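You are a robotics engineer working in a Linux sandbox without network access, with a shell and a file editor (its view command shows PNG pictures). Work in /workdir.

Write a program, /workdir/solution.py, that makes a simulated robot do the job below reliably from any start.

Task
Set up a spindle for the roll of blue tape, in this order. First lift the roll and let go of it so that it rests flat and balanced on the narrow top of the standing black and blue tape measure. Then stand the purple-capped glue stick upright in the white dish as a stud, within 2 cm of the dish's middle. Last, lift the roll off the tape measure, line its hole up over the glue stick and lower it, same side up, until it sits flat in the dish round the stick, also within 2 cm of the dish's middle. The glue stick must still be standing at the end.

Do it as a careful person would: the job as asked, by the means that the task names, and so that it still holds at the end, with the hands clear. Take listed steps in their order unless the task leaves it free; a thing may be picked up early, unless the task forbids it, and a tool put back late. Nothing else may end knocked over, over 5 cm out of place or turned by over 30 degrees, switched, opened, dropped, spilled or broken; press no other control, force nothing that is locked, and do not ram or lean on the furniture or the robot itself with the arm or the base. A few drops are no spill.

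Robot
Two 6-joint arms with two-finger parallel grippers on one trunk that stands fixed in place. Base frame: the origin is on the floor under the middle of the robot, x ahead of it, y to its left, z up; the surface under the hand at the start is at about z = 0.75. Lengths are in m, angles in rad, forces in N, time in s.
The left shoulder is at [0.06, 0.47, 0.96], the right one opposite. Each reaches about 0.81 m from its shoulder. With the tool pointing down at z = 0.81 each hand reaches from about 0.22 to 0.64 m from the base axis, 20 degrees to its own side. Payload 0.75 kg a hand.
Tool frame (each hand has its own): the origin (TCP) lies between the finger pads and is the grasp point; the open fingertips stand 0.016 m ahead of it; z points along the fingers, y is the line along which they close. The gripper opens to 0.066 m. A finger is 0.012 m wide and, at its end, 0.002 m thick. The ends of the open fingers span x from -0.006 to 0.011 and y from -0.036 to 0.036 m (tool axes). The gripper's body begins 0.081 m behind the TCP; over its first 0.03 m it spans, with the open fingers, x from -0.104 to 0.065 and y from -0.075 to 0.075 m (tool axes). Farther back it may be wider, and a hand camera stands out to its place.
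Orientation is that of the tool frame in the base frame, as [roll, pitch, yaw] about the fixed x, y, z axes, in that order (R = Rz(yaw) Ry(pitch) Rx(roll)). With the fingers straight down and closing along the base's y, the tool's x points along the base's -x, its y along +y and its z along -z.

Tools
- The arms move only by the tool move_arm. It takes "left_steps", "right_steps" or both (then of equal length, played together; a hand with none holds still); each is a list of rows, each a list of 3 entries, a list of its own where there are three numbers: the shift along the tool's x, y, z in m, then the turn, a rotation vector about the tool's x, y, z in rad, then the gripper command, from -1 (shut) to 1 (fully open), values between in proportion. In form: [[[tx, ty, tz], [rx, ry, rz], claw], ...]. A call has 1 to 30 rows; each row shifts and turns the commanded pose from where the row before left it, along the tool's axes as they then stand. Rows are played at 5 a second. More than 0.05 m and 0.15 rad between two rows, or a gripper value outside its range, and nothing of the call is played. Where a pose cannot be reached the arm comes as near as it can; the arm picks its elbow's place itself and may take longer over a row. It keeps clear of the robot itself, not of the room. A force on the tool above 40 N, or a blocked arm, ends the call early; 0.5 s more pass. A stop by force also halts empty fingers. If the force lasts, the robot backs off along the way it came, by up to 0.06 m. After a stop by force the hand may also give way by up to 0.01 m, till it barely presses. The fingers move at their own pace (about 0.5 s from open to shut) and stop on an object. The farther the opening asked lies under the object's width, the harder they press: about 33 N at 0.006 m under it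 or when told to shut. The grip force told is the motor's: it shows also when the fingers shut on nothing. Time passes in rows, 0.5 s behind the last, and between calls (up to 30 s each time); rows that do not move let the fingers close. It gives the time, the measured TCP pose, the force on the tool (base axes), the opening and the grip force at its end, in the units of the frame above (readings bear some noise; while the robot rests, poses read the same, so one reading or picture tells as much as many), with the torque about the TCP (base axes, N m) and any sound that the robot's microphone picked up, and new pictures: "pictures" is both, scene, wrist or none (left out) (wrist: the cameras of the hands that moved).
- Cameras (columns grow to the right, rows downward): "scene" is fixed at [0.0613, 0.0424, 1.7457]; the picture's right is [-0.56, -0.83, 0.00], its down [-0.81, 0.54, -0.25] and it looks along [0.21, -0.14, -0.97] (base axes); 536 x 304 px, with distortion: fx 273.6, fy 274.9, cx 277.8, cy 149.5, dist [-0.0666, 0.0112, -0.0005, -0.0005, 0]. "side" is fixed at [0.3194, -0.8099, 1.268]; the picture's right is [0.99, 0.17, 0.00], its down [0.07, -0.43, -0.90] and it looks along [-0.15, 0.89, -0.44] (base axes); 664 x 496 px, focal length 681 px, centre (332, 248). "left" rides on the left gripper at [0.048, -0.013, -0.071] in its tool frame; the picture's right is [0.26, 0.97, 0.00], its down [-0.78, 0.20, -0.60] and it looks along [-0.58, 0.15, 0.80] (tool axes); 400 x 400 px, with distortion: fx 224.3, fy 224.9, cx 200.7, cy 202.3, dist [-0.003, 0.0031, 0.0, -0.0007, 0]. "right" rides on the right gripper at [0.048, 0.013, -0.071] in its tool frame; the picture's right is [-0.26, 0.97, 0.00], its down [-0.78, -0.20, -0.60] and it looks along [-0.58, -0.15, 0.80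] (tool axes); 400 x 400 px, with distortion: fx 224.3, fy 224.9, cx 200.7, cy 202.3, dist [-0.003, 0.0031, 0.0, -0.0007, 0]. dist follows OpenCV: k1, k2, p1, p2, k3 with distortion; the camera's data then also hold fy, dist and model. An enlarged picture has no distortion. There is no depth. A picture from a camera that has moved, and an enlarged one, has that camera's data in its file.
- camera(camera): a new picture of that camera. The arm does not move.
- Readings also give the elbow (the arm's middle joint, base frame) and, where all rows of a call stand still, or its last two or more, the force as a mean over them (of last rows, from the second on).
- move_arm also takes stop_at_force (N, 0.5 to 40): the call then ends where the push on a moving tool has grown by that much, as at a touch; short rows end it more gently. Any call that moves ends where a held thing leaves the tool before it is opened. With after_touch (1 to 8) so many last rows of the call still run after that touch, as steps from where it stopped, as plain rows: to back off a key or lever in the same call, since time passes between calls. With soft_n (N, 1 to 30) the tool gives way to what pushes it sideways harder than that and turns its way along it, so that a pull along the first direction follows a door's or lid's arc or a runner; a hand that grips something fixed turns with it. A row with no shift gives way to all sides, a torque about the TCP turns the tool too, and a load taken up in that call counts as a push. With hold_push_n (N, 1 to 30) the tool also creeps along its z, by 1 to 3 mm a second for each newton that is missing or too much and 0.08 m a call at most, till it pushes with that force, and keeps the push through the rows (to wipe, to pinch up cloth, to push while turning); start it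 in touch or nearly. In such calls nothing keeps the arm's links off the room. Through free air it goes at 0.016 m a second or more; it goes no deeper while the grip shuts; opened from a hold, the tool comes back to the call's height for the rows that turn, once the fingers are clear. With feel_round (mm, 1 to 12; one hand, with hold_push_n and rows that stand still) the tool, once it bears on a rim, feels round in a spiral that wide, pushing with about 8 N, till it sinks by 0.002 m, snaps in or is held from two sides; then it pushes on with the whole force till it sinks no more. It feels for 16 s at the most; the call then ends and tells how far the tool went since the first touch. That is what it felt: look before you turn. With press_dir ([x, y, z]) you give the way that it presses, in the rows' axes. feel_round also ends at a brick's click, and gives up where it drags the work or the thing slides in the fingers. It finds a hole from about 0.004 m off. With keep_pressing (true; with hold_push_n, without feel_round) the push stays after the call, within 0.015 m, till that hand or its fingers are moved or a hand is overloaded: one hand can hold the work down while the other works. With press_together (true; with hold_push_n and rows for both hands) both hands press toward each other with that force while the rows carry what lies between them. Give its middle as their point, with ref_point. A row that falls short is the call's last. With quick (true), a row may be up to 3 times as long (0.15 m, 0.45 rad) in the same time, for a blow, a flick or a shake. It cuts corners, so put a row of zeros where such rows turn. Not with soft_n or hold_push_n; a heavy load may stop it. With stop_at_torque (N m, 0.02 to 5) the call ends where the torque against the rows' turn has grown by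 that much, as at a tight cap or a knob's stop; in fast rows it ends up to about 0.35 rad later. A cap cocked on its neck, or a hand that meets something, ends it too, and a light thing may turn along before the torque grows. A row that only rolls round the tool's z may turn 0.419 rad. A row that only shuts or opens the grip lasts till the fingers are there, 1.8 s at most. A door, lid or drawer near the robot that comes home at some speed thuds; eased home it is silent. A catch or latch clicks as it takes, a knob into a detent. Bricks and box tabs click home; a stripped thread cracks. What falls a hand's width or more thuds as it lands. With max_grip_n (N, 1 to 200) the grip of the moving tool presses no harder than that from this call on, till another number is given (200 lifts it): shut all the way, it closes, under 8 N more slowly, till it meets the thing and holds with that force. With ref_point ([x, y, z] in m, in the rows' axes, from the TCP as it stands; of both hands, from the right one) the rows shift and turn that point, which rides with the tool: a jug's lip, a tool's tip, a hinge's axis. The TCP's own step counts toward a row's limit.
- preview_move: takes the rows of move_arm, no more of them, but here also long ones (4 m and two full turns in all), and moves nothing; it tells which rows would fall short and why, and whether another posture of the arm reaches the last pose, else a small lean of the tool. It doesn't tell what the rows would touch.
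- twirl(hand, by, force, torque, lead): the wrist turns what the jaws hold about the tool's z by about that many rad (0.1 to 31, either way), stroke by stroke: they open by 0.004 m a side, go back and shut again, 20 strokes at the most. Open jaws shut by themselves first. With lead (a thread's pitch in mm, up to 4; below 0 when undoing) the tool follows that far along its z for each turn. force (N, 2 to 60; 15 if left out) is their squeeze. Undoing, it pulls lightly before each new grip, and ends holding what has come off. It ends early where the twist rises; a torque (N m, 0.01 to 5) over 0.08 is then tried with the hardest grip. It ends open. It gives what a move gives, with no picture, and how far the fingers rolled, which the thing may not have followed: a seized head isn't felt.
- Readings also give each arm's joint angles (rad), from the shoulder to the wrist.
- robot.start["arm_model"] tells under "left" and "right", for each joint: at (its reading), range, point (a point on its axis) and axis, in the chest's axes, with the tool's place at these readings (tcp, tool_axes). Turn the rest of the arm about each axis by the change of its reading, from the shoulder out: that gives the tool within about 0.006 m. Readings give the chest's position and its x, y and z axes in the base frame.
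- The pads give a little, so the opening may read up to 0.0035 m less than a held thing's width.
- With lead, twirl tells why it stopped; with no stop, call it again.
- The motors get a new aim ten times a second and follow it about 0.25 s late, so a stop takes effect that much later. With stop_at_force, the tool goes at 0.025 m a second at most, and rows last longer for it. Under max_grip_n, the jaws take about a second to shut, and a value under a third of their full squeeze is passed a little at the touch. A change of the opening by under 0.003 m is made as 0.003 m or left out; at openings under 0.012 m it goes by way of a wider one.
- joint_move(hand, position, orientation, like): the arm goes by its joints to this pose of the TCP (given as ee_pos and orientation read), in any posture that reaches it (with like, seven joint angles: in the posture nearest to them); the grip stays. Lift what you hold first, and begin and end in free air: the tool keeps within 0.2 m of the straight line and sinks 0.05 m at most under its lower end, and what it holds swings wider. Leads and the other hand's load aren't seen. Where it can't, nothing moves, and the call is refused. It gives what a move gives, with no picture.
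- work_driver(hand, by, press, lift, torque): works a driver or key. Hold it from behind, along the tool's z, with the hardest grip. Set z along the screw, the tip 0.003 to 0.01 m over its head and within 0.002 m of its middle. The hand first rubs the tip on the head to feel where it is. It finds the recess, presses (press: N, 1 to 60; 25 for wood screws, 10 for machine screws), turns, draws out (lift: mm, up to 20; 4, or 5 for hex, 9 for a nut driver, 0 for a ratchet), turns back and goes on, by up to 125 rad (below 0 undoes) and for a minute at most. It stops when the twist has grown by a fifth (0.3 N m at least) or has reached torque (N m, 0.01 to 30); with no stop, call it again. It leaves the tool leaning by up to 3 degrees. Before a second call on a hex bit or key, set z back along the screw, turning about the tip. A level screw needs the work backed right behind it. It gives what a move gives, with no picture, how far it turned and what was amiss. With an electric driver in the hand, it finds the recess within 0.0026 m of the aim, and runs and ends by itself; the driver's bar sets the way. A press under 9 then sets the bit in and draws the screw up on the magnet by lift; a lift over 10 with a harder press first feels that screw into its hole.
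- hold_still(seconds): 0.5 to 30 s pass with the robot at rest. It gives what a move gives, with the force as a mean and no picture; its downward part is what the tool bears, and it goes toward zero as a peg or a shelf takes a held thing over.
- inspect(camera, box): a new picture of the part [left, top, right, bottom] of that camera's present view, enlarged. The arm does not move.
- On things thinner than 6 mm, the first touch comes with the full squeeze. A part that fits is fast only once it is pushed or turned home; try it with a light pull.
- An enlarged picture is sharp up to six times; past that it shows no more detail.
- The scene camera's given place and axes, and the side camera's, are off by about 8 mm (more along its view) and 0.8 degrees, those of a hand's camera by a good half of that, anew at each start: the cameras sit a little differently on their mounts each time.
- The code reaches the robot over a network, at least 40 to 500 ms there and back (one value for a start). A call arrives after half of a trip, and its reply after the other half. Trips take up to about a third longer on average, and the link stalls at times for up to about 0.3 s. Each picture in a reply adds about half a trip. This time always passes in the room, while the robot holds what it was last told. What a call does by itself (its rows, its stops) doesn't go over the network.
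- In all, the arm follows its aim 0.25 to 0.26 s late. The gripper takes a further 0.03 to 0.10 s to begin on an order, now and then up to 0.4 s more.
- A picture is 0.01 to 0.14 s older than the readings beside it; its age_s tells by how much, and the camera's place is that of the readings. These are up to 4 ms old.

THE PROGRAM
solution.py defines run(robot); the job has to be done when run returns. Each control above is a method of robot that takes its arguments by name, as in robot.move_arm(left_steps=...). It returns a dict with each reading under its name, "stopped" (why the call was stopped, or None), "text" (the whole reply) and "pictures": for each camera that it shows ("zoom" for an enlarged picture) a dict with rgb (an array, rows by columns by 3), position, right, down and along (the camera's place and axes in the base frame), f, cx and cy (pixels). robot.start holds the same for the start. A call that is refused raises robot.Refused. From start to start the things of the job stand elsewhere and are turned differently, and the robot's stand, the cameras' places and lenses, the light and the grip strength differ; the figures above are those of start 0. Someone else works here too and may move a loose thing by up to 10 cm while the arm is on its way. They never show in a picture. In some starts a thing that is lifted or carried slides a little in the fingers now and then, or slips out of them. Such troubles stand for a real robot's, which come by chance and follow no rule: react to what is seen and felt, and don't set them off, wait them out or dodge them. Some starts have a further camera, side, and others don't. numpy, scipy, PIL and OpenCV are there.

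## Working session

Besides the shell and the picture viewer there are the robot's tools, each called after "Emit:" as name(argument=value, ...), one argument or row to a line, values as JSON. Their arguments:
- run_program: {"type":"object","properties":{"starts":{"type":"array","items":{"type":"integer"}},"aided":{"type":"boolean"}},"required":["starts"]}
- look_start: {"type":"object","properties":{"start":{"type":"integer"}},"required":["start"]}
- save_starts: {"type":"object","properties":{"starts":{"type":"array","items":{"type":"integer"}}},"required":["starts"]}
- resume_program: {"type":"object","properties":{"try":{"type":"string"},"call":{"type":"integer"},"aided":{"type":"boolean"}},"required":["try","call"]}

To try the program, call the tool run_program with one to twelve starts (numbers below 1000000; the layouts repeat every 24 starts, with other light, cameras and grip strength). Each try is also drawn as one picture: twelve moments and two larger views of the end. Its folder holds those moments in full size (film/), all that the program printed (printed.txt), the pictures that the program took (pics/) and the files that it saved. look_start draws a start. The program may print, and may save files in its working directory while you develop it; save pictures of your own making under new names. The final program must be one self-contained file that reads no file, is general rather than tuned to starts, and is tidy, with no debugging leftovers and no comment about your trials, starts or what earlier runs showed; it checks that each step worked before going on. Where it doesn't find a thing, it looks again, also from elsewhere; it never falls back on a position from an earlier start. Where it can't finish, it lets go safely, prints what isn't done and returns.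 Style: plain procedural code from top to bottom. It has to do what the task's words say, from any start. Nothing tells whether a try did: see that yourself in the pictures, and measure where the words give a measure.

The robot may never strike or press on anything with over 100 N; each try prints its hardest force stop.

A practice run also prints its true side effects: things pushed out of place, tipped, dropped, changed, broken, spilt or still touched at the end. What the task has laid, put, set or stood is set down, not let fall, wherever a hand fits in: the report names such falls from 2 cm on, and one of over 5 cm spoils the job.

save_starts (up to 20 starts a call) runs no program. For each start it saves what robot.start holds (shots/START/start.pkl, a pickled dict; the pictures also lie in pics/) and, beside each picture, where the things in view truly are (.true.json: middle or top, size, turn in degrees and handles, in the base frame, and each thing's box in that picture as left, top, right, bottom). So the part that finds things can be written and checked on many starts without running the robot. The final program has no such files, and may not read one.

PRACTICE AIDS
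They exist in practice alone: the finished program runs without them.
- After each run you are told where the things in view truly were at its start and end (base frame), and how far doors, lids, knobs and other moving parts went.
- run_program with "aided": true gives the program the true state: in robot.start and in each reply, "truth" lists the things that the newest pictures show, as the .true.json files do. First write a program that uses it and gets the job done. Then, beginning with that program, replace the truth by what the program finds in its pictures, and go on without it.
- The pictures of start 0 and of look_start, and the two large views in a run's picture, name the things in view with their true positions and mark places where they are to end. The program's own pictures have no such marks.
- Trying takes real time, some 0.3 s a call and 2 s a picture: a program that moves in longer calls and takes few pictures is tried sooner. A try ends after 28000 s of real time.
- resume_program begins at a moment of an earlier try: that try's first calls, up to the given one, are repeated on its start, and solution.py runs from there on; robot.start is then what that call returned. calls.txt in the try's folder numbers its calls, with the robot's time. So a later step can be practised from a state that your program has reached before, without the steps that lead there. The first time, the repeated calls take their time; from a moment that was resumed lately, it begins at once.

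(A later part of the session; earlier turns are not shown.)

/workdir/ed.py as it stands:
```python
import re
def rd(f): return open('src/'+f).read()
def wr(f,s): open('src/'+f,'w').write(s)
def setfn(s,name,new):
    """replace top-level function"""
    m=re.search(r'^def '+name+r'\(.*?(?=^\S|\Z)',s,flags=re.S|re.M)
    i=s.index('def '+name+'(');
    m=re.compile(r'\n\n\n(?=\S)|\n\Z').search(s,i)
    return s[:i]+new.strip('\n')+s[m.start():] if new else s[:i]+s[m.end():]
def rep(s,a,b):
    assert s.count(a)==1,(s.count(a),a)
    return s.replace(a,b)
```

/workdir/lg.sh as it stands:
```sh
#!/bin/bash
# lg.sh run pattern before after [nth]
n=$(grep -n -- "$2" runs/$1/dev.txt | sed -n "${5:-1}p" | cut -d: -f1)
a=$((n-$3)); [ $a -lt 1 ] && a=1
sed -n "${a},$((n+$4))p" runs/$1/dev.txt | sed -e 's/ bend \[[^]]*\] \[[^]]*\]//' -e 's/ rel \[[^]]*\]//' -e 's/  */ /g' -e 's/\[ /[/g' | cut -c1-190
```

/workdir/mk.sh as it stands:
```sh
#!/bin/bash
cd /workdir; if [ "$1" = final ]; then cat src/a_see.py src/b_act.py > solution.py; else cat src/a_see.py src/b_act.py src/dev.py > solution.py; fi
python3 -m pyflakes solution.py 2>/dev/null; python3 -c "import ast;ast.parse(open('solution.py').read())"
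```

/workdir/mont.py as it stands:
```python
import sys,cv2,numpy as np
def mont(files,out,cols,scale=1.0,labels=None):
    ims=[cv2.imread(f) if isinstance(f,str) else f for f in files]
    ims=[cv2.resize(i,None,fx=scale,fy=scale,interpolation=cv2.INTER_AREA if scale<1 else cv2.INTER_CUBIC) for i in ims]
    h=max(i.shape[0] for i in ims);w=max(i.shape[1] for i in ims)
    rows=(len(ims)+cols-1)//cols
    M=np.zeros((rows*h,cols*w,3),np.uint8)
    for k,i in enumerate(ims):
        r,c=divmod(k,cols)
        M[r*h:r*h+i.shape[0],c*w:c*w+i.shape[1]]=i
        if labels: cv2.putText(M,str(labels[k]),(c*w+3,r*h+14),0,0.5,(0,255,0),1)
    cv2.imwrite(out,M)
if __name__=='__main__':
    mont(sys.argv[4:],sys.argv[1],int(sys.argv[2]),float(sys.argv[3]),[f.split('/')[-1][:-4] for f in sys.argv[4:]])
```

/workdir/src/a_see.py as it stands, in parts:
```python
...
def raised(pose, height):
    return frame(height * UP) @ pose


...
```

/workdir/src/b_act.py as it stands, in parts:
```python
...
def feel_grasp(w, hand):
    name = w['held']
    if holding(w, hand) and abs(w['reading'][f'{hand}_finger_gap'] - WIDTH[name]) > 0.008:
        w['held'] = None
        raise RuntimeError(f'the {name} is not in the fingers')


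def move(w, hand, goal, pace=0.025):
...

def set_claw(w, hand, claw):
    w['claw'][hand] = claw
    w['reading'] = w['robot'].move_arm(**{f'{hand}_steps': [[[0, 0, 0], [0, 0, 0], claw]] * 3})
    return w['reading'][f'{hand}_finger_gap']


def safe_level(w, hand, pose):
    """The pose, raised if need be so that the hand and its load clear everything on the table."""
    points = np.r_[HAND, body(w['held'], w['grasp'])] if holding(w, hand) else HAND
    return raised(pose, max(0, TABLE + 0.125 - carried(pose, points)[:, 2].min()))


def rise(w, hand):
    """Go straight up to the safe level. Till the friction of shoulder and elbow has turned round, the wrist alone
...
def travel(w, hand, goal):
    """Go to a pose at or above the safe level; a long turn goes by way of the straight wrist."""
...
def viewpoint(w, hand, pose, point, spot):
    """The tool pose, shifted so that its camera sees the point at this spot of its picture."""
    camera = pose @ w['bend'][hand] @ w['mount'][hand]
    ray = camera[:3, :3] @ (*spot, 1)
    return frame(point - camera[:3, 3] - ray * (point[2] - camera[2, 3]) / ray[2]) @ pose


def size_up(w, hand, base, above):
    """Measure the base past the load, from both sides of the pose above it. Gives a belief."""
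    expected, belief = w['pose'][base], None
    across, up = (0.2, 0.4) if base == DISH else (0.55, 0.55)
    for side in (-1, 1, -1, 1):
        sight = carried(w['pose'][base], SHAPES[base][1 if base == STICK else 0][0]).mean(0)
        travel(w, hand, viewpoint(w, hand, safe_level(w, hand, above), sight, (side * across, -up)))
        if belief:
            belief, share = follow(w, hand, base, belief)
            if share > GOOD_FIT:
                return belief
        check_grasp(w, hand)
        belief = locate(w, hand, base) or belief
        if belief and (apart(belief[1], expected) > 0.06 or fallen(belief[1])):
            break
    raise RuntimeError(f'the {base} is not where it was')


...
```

```bash
cd /workdir && python3 - <<'E'
exec(open('ed.py').read())
s=rd('b_act.py')
s=setfn(s,'set_claw','''
def set_claw(w, hand, claw, squeeze=200):
    w['claw'][hand] = claw
    w['reading'] = w['robot'].move_arm(**{f'{hand}_steps': [[[0, 0, 0], [0, 0, 0], claw]] * 3}, max_grip_n=squeeze)
    return w['reading'][f'{hand}_finger_gap']


def let_go(w, hand):
    """Ease the grip before opening, or the pads flick the thing away as they spring back."""
    w['held'] = None
    for claw, squeeze in ((-1, 12), (-1, 4), (1, 4)):
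        set_claw(w, hand, claw, squeeze)
''')
s=rep(s,"""    w['held'] = None
    set_claw(w, hand, 1)
    rise(w, hand)
""","""    let_go(w, hand)
    rise(w, hand)
""")
wr('b_act.py',s)
E
./mk.sh; ./lg.sh 024_start68 "tape measure is not" 42 0 | cut -c1-170; ./lg.sh 024_start58 "put on glue" 48 0 | grep -v "check_grasp" | cut -c1-170
```

```text
 fit23 c60 search tape measure q=0.28 pose [454.5 218.4 784.7] tilt 0.0 d [0.9 2.4 1.6] T[60] [441. 218. 783.] tilt 1 yaw 166.0
 fit24 c61 search tape measure q=0.21 pose [441.6 230.7 784.7] tilt 0.0 d [0.4 0.6 -0.8] T[61] [441. 218. 783.] tilt 1 yaw 166.0
 fit25 c61 search tape measure q=0.28 pose [458.5 258.3 784.7] tilt 0.0 d [1.4 1.4 0.2] T[61] [441. 218. 783.] tilt 1 yaw 166.0
 fit26 c61 search tape measure q=0.24 pose [475.2 254.1 784.7] tilt 0.0 d [-0.5 0.4 -1.9] T[61] [441. 218. 783.] tilt 1 yaw 166.0
 fit27 c62 search tape measure q=0.24 pose [454.7 219.2 784.7] tilt 0.0 d [1.1 2.2 -0.2] T[62] [441. 218. 783.] tilt 1 yaw 166.0
 fit28 c62 search tape measure q=0.16 pose [444.8 226.8 784.7] tilt 0.0 d [-0.6 -1.3 0.4] T[62] [441. 218. 783.] tilt 1 yaw 166.0
 fit29 c62 search tape measure q=0.21 pose [474.5 253.9 784.7] tilt 0.0 d [1.2 0.8 -1.5] T[62] [441. 218. 783.] tilt 1 yaw 166.0
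c63 t73 travel l at [468.9 107.9 895.1] err [-0.3 3.9 -2.2] rot [0.2 0.1 -0.3] gap 59.0 F [-28.3 0.1 -3.5]
 fit30 c64 check_grasp roll q=0.99 pose [-0. -0.2 9.1] tilt 178.9 d [0. 0. -0.] T[64] [468. 116. 886.] tilt 1 yaw 160.0
 fit31 c66 search tape measure q=0.15 pose [437. 199.9 784.7] tilt 0.0 d [-0.9 -1.3 1.9] T[66] [441. 218. 783.] tilt 1 yaw 166.0
 fit32 c66 search tape measure q=0.17 pose [454.9 203.5 784.7] tilt 0.0 d [-1.8 -1.8 4.2] T[66] [441. 218. 783.] tilt 1 yaw 166.0
 fit33 c66 search tape measure q=0.20 pose [436.5 167.9 784.7] tilt 0.0 d [0.5 -1.4 -0.4] T[66] [441. 218. 783.] tilt 1 yaw 166.0
 fit34 c67 search tape measure q=0.18 pose [435.2 166.9 784.7] tilt 0.0 d [6.5 -3.1 -0.5] T[67] [441. 218. 783.] tilt 1 yaw 166.0
 fit35 c67 search tape measure q=0.18 pose [436.6 198.5 784.7] tilt 0.0 d [-1.8 -4.5 0.7] T[67] [441. 218. 783.] tilt 1 yaw 166.0
 fit36 c67 search tape measure q=0.25 pose [460.3 161.8 784.7] tilt 0.0 d [0. 1.2 -1.5] T[67] [441. 218. 783.] tilt 1 yaw 166.0
 fit37 c68 search tape measure q=0.18 pose [435.9 169.3 784.7] tilt 0.0 d [-1.1 -2.6 1.1] T[68] [441. 218. 783.] tilt 1 yaw 166.0
 fit38 c68 search tape measure q=0.18 pose [436.5 198.4 784.7] tilt 0.0 d [-4. -1.8 0.8] T[68] [441. 218. 783.] tilt 1 yaw 166.0
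 fit39 c68 search tape measure q=0.16 pose [452.4 206.5 784.7] tilt 0.0 d [2.4 -0.7 4.3] T[68] [441. 218. 783.] tilt 1 yaw 166.0
c69 t79 travel l at [519.4 260.1 880.9] err [-0.3 -3.5 -16.4] rot [0.1 1.9 0. ] gap 58.9 F [25.1 -0.8 -2.5]
 fit40 c70 check_grasp roll q=0.99 pose [-0.7 -0.2 13.1] tilt 179.2 d [-0.7 -0. 4. ] T[70] [517. 265. 868.] tilt 3 yaw 163.0
 fit41 c72 search tape measure q=0.22 pose [441.9 218.1 784.7] tilt 0.0 d [2.3 -3.1 5.9] T[72] [441. 218. 783.] tilt 1 yaw 166.0
 fit42 c72 search tape measure q=0.26 pose [467.9 260.6 784.7] tilt 0.0 d [7.9 -2.7 -2.4] T[72] [441. 218. 783.] tilt 1 yaw 166.0
 fit43 c72 search tape measure q=0.25 pose [455. 212.1 784.7] tilt 0.0 d [5.1 -7.8 5.7] T[72] [441. 218. 783.] tilt 1 yaw 166.0
 fit44 c73 search tape measure q=0.25 pose [453.6 213.1 784.7] tilt 0.0 d [0.8 -2.5 5.7] T[73] [441. 218. 783.] tilt 1 yaw 166.0
 fit45 c73 search tape measure q=0.15 pose [442.4 229.9 784.7] tilt 0.0 d [2.9 0.3 -0.1] T[73] [441. 218. 783.] tilt 1 yaw 166.0
 fit46 c73 search tape measure q=0.19 pose [477.4 252.4 784.7] tilt 0.0 d [-0.1 0.7 2.5] T[73] [441. 218. 783.] tilt 1 yaw 166.0
 fit47 c74 search tape measure q=0.16 pose [443.3 227.2 784.7] tilt 0.0 d [0.2 -1. -0.4] T[74] [441. 218. 783.] tilt 1 yaw 166.0
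 fit48 c74 search tape measure q=0.23 pose [458.9 256.9 784.7] tilt 0.0 d [-2. 8.9 0.4] T[74] [441. 218. 783.] tilt 1 yaw 166.0
 fit49 c74 search tape measure q=0.20 pose [476. 254.3 784.7] tilt 0.0 d [4.8 6.8 0.8] T[74] [441. 218. 783.] tilt 1 yaw 166.0
c75 t84 rise short -4.2 l at [523.6 258.2 895.3] err [-4.7 0. 14.4] rot [-0.2 -1.4 -0.1] gap 58.9 F [-3.5 -0.4 -9.8]
c76 t86 travel l at [468.9 104.8 921.8] err [1.6 2.8 22.3] rot [0.9 -2.3 0.3] gap 58.9 F [-28.1 0.6 -6.2]
c77 t87 travel l at [467. 103.7 900.2] err [0.9 0.7 0.7] rot [0.4 -0. 0. ] gap 58.9 F [-25.9 1. -3.5]
 fit50 c78 check_grasp roll q=0.99 pose [-0.7 -0.2 13.1] tilt 179.1 d [0. 0. 0.] T[78] [466. 112. 887.] tilt 3 yaw 162.0
 fit51 c80 search tape measure q=0.24 pose [434.1 169.1 784.7] tilt 0.0 d [-1.9 -2.1 0.6] T[80] [441. 218. 783.] tilt 1 yaw 166.0
 fit52 c80 search tape measure q=0.16 pose [455.5 201.7 784.7] tilt 0.0 d [0.3 -0.1 1.3] T[80] [441. 218. 783.] tilt 1 yaw 166.0
 fit53 c80 search tape measure q=0.16 pose [437.8 200.6 784.7] tilt 0.0 d [-1.1 -0.6 0.5] T[80] [441. 218. 783.] tilt 1 yaw 166.0
 fit54 c81 search tape measure q=0.16 pose [433.9 168. 784.7] tilt 0.0 d [8.1 -3. 0.4] T[81] [441. 218. 783.] tilt 1 yaw 166.0
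 fit55 c81 search tape measure q=0.19 pose [436.6 197.8 784.7] tilt 0.0 d [1.2 0.3 1.5] T[81] [441. 218. 783.] tilt 1 yaw 166.0
 fit56 c81 search tape measure q=0.13 pose [432.1 172.6 784.7] tilt 0.0 d [-1.9 -3.1 1.5] T[81] [441. 218. 783.] tilt 1 yaw 166.0
 fit57 c82 search tape measure q=0.16 pose [454.9 202.9 784.7] tilt 0.0 d [1.2 -1.1 4. ] T[82] [441. 218. 783.] tilt 1 yaw 166.0
 fit58 c82 search tape measure q=0.16 pose [436.8 198.8 784.7] tilt 0.0 d [-2.1 -2.2 1.7] T[82] [441. 218. 783.] tilt 1 yaw 166.0
 fit59 c82 search tape measure q=0.22 pose [435.4 168.1 784.7] tilt 0.0 d [1. -1.3 -0.8] T[82] [441. 218. 783.] tilt 1 yaw 166.0
>> Setback: the tape measure is not where it was.
 fit85 c255 search glue stick q=0.94 pose [312.2 -302.7 806. ] tilt 0.0 d [8.3 22.9 -5.5] T[255] [306. -303. 806.] tilt 0 yaw -140.0
c256 t230 travel r at [335.6 -383.7 929.3] err [0.7 -1.3 1.4] rot [0.9 -0.3 0. ] gap 59.0 F [13.6 1.1 -2.6]
 fit86 c257 follow glue stick q=0.72 pose [309.7 -303.7 806. ] tilt 0.1 d [7.5 4.9 -4.6] T[257] [306. -303. 806.] tilt 0 yaw -140.0
c258 t231 travel r at [297. -309.3 932.1] err [-7.7 -1.4 0.6] rot [-0.4 -0.1 -0.6] gap 59.0 F [-9.9 -1.1 -2.2]
c259 t232 sink r at [302.1 -302.7 922.6] err [0.2 1.2 1.1] rot [-0.3 0. 0.1] gap 59.0 F [-11.1 -0.3 0.4]
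 fit88 c261 follow glue stick q=0.75 pose [311.4 -303.3 806. ] tilt 0.1 d [0. -2.5 -0.6] T[261] [306. -303. 806.] tilt 0 yaw -140.0
c262 t234 sink r at [308.4 -301.2 912.1] err [6.7 1.6 5.1] rot [-0. -0.8 -0.1] gap 59.0 F [0.7 1.8 9.1]
c263 t235 sink r at [306.1 -304.8 908.4] err [2.8 -0.1 1.4] rot [0.2 -0.2 0.1] gap 59.0 F [3.2 1.9 5. ]
 fit90 c265 follow glue stick q=0.55 pose [310.8 -303.2 806. ] tilt 0.1 d [0.3 0.8 -0.2] T[265] [306. -303. 806.] tilt 0 yaw -140.0
c266 t236 sink r at [303. -307.1 893.1] err [-1.1 -0.3 -0.9] rot [0.3 0.1 0.1] gap 59.0 F [0.7 1.4 8.6]
 fit92 c268 follow glue stick q=0.64 pose [310.6 -303.2 806. ] tilt 0.1 d [0.3 1.5 -0.4] T[268] [306. -303. 806.] tilt 0 yaw -140.0
c269 t238 sink r at [302.3 -306.9 884.1] err [-0.9 -1.6 -0.1] rot [0. 0.2 0. ] gap 59.0 F [1.4 -1.1 8.4]
 fit94 c271 follow glue stick q=0.65 pose [310.8 -303.1 806. ] tilt 0.1 d [-0.3 0.3 0.1] T[271] [306. -303. 806.] tilt 0 yaw -140.0
c272 t239 line_up short -0.4 r at [303.1 -304.8 882.2] err [0.5 -0.5 107. ] rot [-0.2 -0.3 -0.1] gap 59.0 F [0.8 -1.4 8.3]
c273 t240 lower short -1.0 r at [302.1 -304.4 869.2] err [-0.1 0.4 94. ] rot [-0.3 -0.1 -0.3] gap 59.0 F [2. -1.6 8.3]
c274 t241 lower short 0.9 r at [302.5 -304. 858.1] err [0.5 0.5 82.9] rot [-0.2 -0.1 -0.1] gap 59.0 F [2.2 -0.4 9.7]
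c275 t242 lower short -0.3 r at [301.8 -304.7 845.8] err [-0.5 0.3 70.6] rot [-0.3 -0.2 -0. ] gap 59.0 F [2.3 1. 8.2]
c276 t243 lower short -0.1 r at [302.8 -305.3 833.7] err [-0. -0.8 58.5] rot [-0.3 -0.2 -0.5] gap 59.0 F [3.1 -0.1 8.3]
c277 t245 lower short 0.4 r at [303. -305.4 822.1] err [0.1 -1. 46.9] rot [-0.3 -0.3 -0.4] gap 59.0 F [2.2 1.6 6.8]
c278 t246 lower short 0.1 r at [302. -305.7 810.2] err [-0.9 -0.7 35. ] rot [-0.3 -0.2 -0.6] gap 59.0 F [2.8 1.7 3.2]
c279 t247 lower short -1.2 r at [301.7 -306.3 797. ] err [-1.5 -1. 21.8] rot [-0.2 0.2 -0.8] gap 59.0 F [-4.5 0.9 2.9]
c280 t249 lower short -0.6 r at [300.6 -301.7 784.4] err [0.2 3.4 9.2] rot [0.1 0. -0.6] gap 59.0 F [-4.3 -2.4 3.4]
c281 t249 lower short 1.4 r at [301.8 -301.8 783.4] err [1.1 2.7 8.2] rot [-0.1 -0.2 -0. ] gap 59.0 F [-0.3 -1. 2. ]
c282 t250 lower short -0.2 r at [303.5 -303.1 781.8] err [1.8 0.6 6.6] rot [-0. -0.5 -0. ] gap 59.0 F [3.3 -2.5 2.7]
>> touch False at 6.6
c284 t252 rise short -3.0 r at [303.1 -304.4 781.1] err [-2.2 -0.7 -0.5] rot [-0.2 0.4 0.2] gap 66.0 F [5.5 2. -1.7]
c285 t253 rise short -2.6 r at [303.1 -304.8 781. ] err [-2.4 -1. -0.6] rot [-0.2 0.4 -0.1] gap 65.8 F [5.6 1. -3.7]
c286 t254 rise short -2.5 r at [302.9 -305.1 781. ] err [-2.8 -1.1 -0.6] rot [-0.1 0.4 -0.6] gap 66.0 F [5.2 1.2 -4. ]
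c287 t255 rise short -1.0 r at [303.2 -303.6 782.5] err [-1.7 -0.1 0.9] rot [-0.1 0.1 -0.8] gap 66.0 F [7.8 0. -6.4]
c288 t255 rise short 0.6 r at [304.8 -302.8 785.6] err [0.9 -0.3 4. ] rot [-0.4 -0.6 -0.3] gap 66.0 F [7. 3.6 -6.2]
c289 t256 rise short 1.5 r at [305.3 -301.9 789.6] err [2.3 0.1 8. ] rot [-0.3 -1. -0.3] gap 66.0 F [11.1 3.4 -7.5]
c290 t257 rise short -0.2 r at [303.7 -303.6 791.9] err [-0. -0.4 10.3] rot [-0.4 -0.3 0.1] gap 66.0 F [11.5 3.3 -6.6]
c291 t258 rise short -0.8 r at [303.7 -304.3 793.6] err [-0.5 -0.9 12. ] rot [-0.3 -0.3 -0.4] gap 66.0 F [12.1 1. -4.6]
c292 t259 rise short -0.6 r at [302.1 -304.6 795.5] err [-2.3 -0.3 13.9] rot [-0.4 0. -0.7] gap 66.0 F [8.6 -0.4 -4.3]
c293 t260 rise short 0.5 r at [302.3 -302.5 798.5] err [-0.8 1.3 16.9] rot [-0.2 -0.4 -0.7] gap 66.0 F [7.9 -1.3 -4.8]
c294 t261 rise short -0.7 r at [302.7 -302.2 800.3] err [-0. 1.4 18.7] rot [-0.4 -0.7 -0.3] gap 66.0 F [6.3 0.8 -3.7]
c295 t262 rise short -2.1 r at [303.2 -302.7 818.2] err [-2.7 0.7 36.6] rot [-0.4 -0.9 0.1] gap 66.0 F [0. -3.5 -7. ]
c296 t264 rise short -0.4 r at [303.9 -304.2 837.8] err [-1.2 -1. 56.2] rot [-0.3 -0.8 -0.3] gap 66.0 F [-0.4 -1.2 -12.2]
c297 t265 rise short 0.7 r at [304. -304.4 858.5] err [-0.4 -1.2 76.9] rot [-0.3 -0.9 -0.6] gap 66.0 F [1.1 -0.5 -13.2]
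c298 t266 rise short -0.8 r at [304.7 -304.6 877.7] err [0.3 -1.8 96.1] rot [-0.4 -1.1 -0.6] gap 66.0 F [0.1 -1.4 -13.5]
c299 t268 rise short 0.6 r at [303.7 -302.4 895.1] err [0.3 0.6 113.5] rot [-0.5 -1.1 -0.6] gap 66.0 F [0. -1.6 -12.1]
 fit95 c300 confirm glue stick q=0.86 pose [312.8 -306.6 805.3] tilt 1.1 d [2.2 -4.9 -0.1] T[300] [308. -308. 806.] tilt 0 yaw -142.0
 fit96 c300 confirm roll q=0.92 pose [311.8 -306.8 767.5] tilt 1.5 d [5.7 -4.5 4.8] T[300] [309. -308. 767.] tilt 0 yaw -46.0
 fit97 c300 confirm dish q=0.95 pose [312.3 -303.3 760.6] tilt 1.8 d [0.6 -1.8 -0.2] T[300] [309. -304. 762.] tilt 0 yaw -15.0
>> roll put on glue stick: off [-1. -0.2 0.5] mm, tilt 1.5
```

```bash
cd /workdir && python3 mont.py v/a.png 4 0.9 runs/024_start68/d0{21,24,31,34}.jpg; grep "fit.*tape measure" runs/024_start68/dev.txt | head -4 | cut -c1-200;  grep "fit.*roll" runs/024_start68/dev.txt | head -8 | cut -c1-220
```

```text
  fit9 c16 search tape measure q=0.68 pose [463.8 202.8 784.7] tilt 0.1 rel [ 234.   206.6 1226. ] d [-5.2 -1.4 -7.3] bend [0.  2.3 7. ] [ 0.  0. -0.] T[16] [441. 218. 783.] tilt 1 yaw 166.0
  fit10 c16 search tape measure q=0.20 pose [425.5 229.1 784.7] tilt 0.0 rel [ 250.9  167.7 1246.2] d [ 0.2  0.4 -0.4] bend [-0.   0.1  0.3] [-0. -0.  0.] T[16] [441. 218. 783.] tilt 1 yaw 166.0
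  fit11 c16 search tape measure q=0.38 pose [443.4 231.3 784.7] tilt 0.0 rel [ 257.2  184.1 1241.9] d [-1.3 -2.   1.5] bend [ 0.  -0.2 -0.7] [-0.  0.  0.] T[16] [441. 218. 783.] tilt 1 yaw 166.0
  fit12 c17 search tape measure q=0.73 pose [463.6 202.9 784.7] tilt 0.1 rel [ 234.1  206.5 1226.5] d [-5.3 -2.4 -6.5] bend [0.  2.1 6.6] [ 0.  0. -0.] T[17] [441. 218. 783.] tilt 1 yaw 166.0
  fit8 c15 search roll q=0.96 pose [360.3 248.7 759.5] tilt 0.1 rel [ 255.1  109.3 1286.4] d [-0.7 -3.1 -4.6] bend [0.  1.7 5.1] [ 0. -0.  0.] T[15] [337. 263. 759.] tilt 0 yaw 156.0
  fit15 c20 search roll q=0.99 pose [344.6 258.4 759.5] tilt 0.0 rel [ 12.8  -3.8 138.8] d [-0.7 -0.3  0.6] bend [-0.   0.  -0.3] [1.  0.9 0.2] T[20] [337. 263. 759.] tilt 0 yaw 156.0
  fit16 c25 follow roll q=0.98 pose [339.  256.1 759.5] tilt 0.1 rel [ 2.9 -3.4 66. ] d [ 1.2 -4.2 -0.3] bend [0.7 1.4 0.2] [ 2.9  2.  -1. ] T[25] [337. 263. 759.] tilt 0 yaw 156.0
  fit17 c27 follow roll q=0.99 pose [336.6 256.9 759.5] tilt 0.1 rel [ 1.  -2.8 45. ] d [-0.2 -1.1 -0.1] bend [3.4 1.5 0.2] [ 2.9  2.  -1.3] T[27] [337. 263. 759.] tilt 0 yaw 156.0
  fit18 c37 check_grasp roll q=1.00 pose [ 0.4 -0.1  9. ] tilt 179.1 rel [ 0.4 -0.1  9. ] d [ 0.1 -0.4  0.5] bend [-0.  0. -0.] [-0.  0.  0.] T[37] [337. 263. 760.] tilt 0 yaw 156.0
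  fit19 c56 check_grasp roll q=1.00 pose [-0.1 -0.2  9.1] tilt 178.9 rel [-0.1 -0.2  9.1] d [-0.4 -0.   0.1] bend [ 0.  0. -0.] [-0.  0.  0.] T[56] [336. 260. 886.] tilt 1 yaw 158.0
  fit20 c58 check_grasp roll q=1.00 pose [-0.  -0.2  9.1] tilt 178.9 rel [-0.  -0.2  9.1] d [ 0. -0. -0.] bend [-0.  0.  0.] [ 0. -0.  0.] T[58] [519. 266. 902.] tilt 2 yaw 161.0
  fit30 c64 check_grasp roll q=0.99 pose [-0.  -0.2  9.1] tilt 178.9 rel [-0.  -0.2  9.1] d [ 0.  0. -0.] bend [-0. -0.  0.] [-0. -0. -0.] T[64] [468. 116. 886.] tilt 1 yaw 160.0
```

View /workdir/v/a.png

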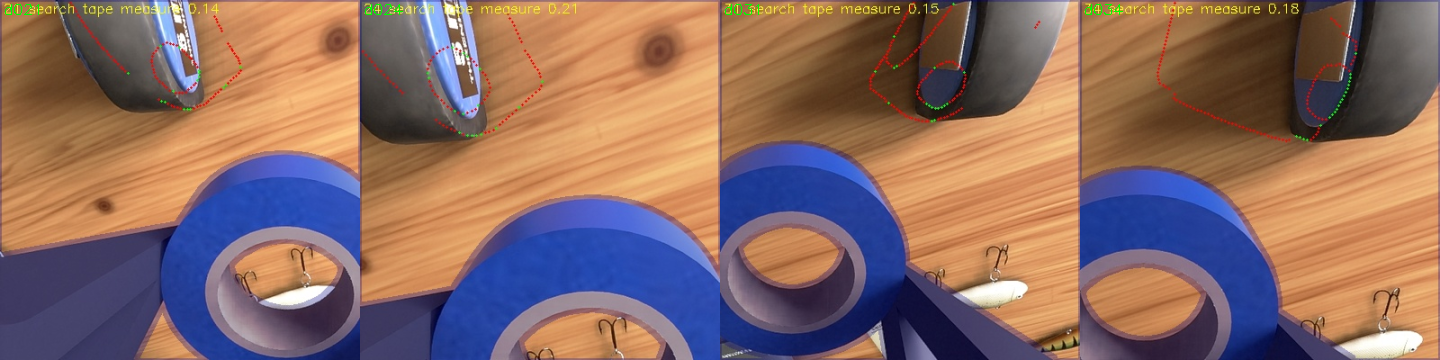

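```bash
cd /workdir && python3 - <<'E'
exec(open('ed.py').read())
s=rd('b_act.py')
s=rep(s,"""    for side in (-1, 1, -1, 1):
""","""    for side, height in ((-1, 0.05), (1, 0), (-1, 0), (1, 0.1), (-1, 0)):
""")
s=rep(s,"""        travel(w, hand, viewpoint(w, hand, safe_level(w, hand, above), sight, (side * across, -up)))
""","""        travel(w, hand, viewpoint(w, hand, raised(safe_level(w, hand, above), height), sight, (side * across, -up)))
""")
wr('b_act.py',s)
E
./mk.sh
```

```text
(no output)
```

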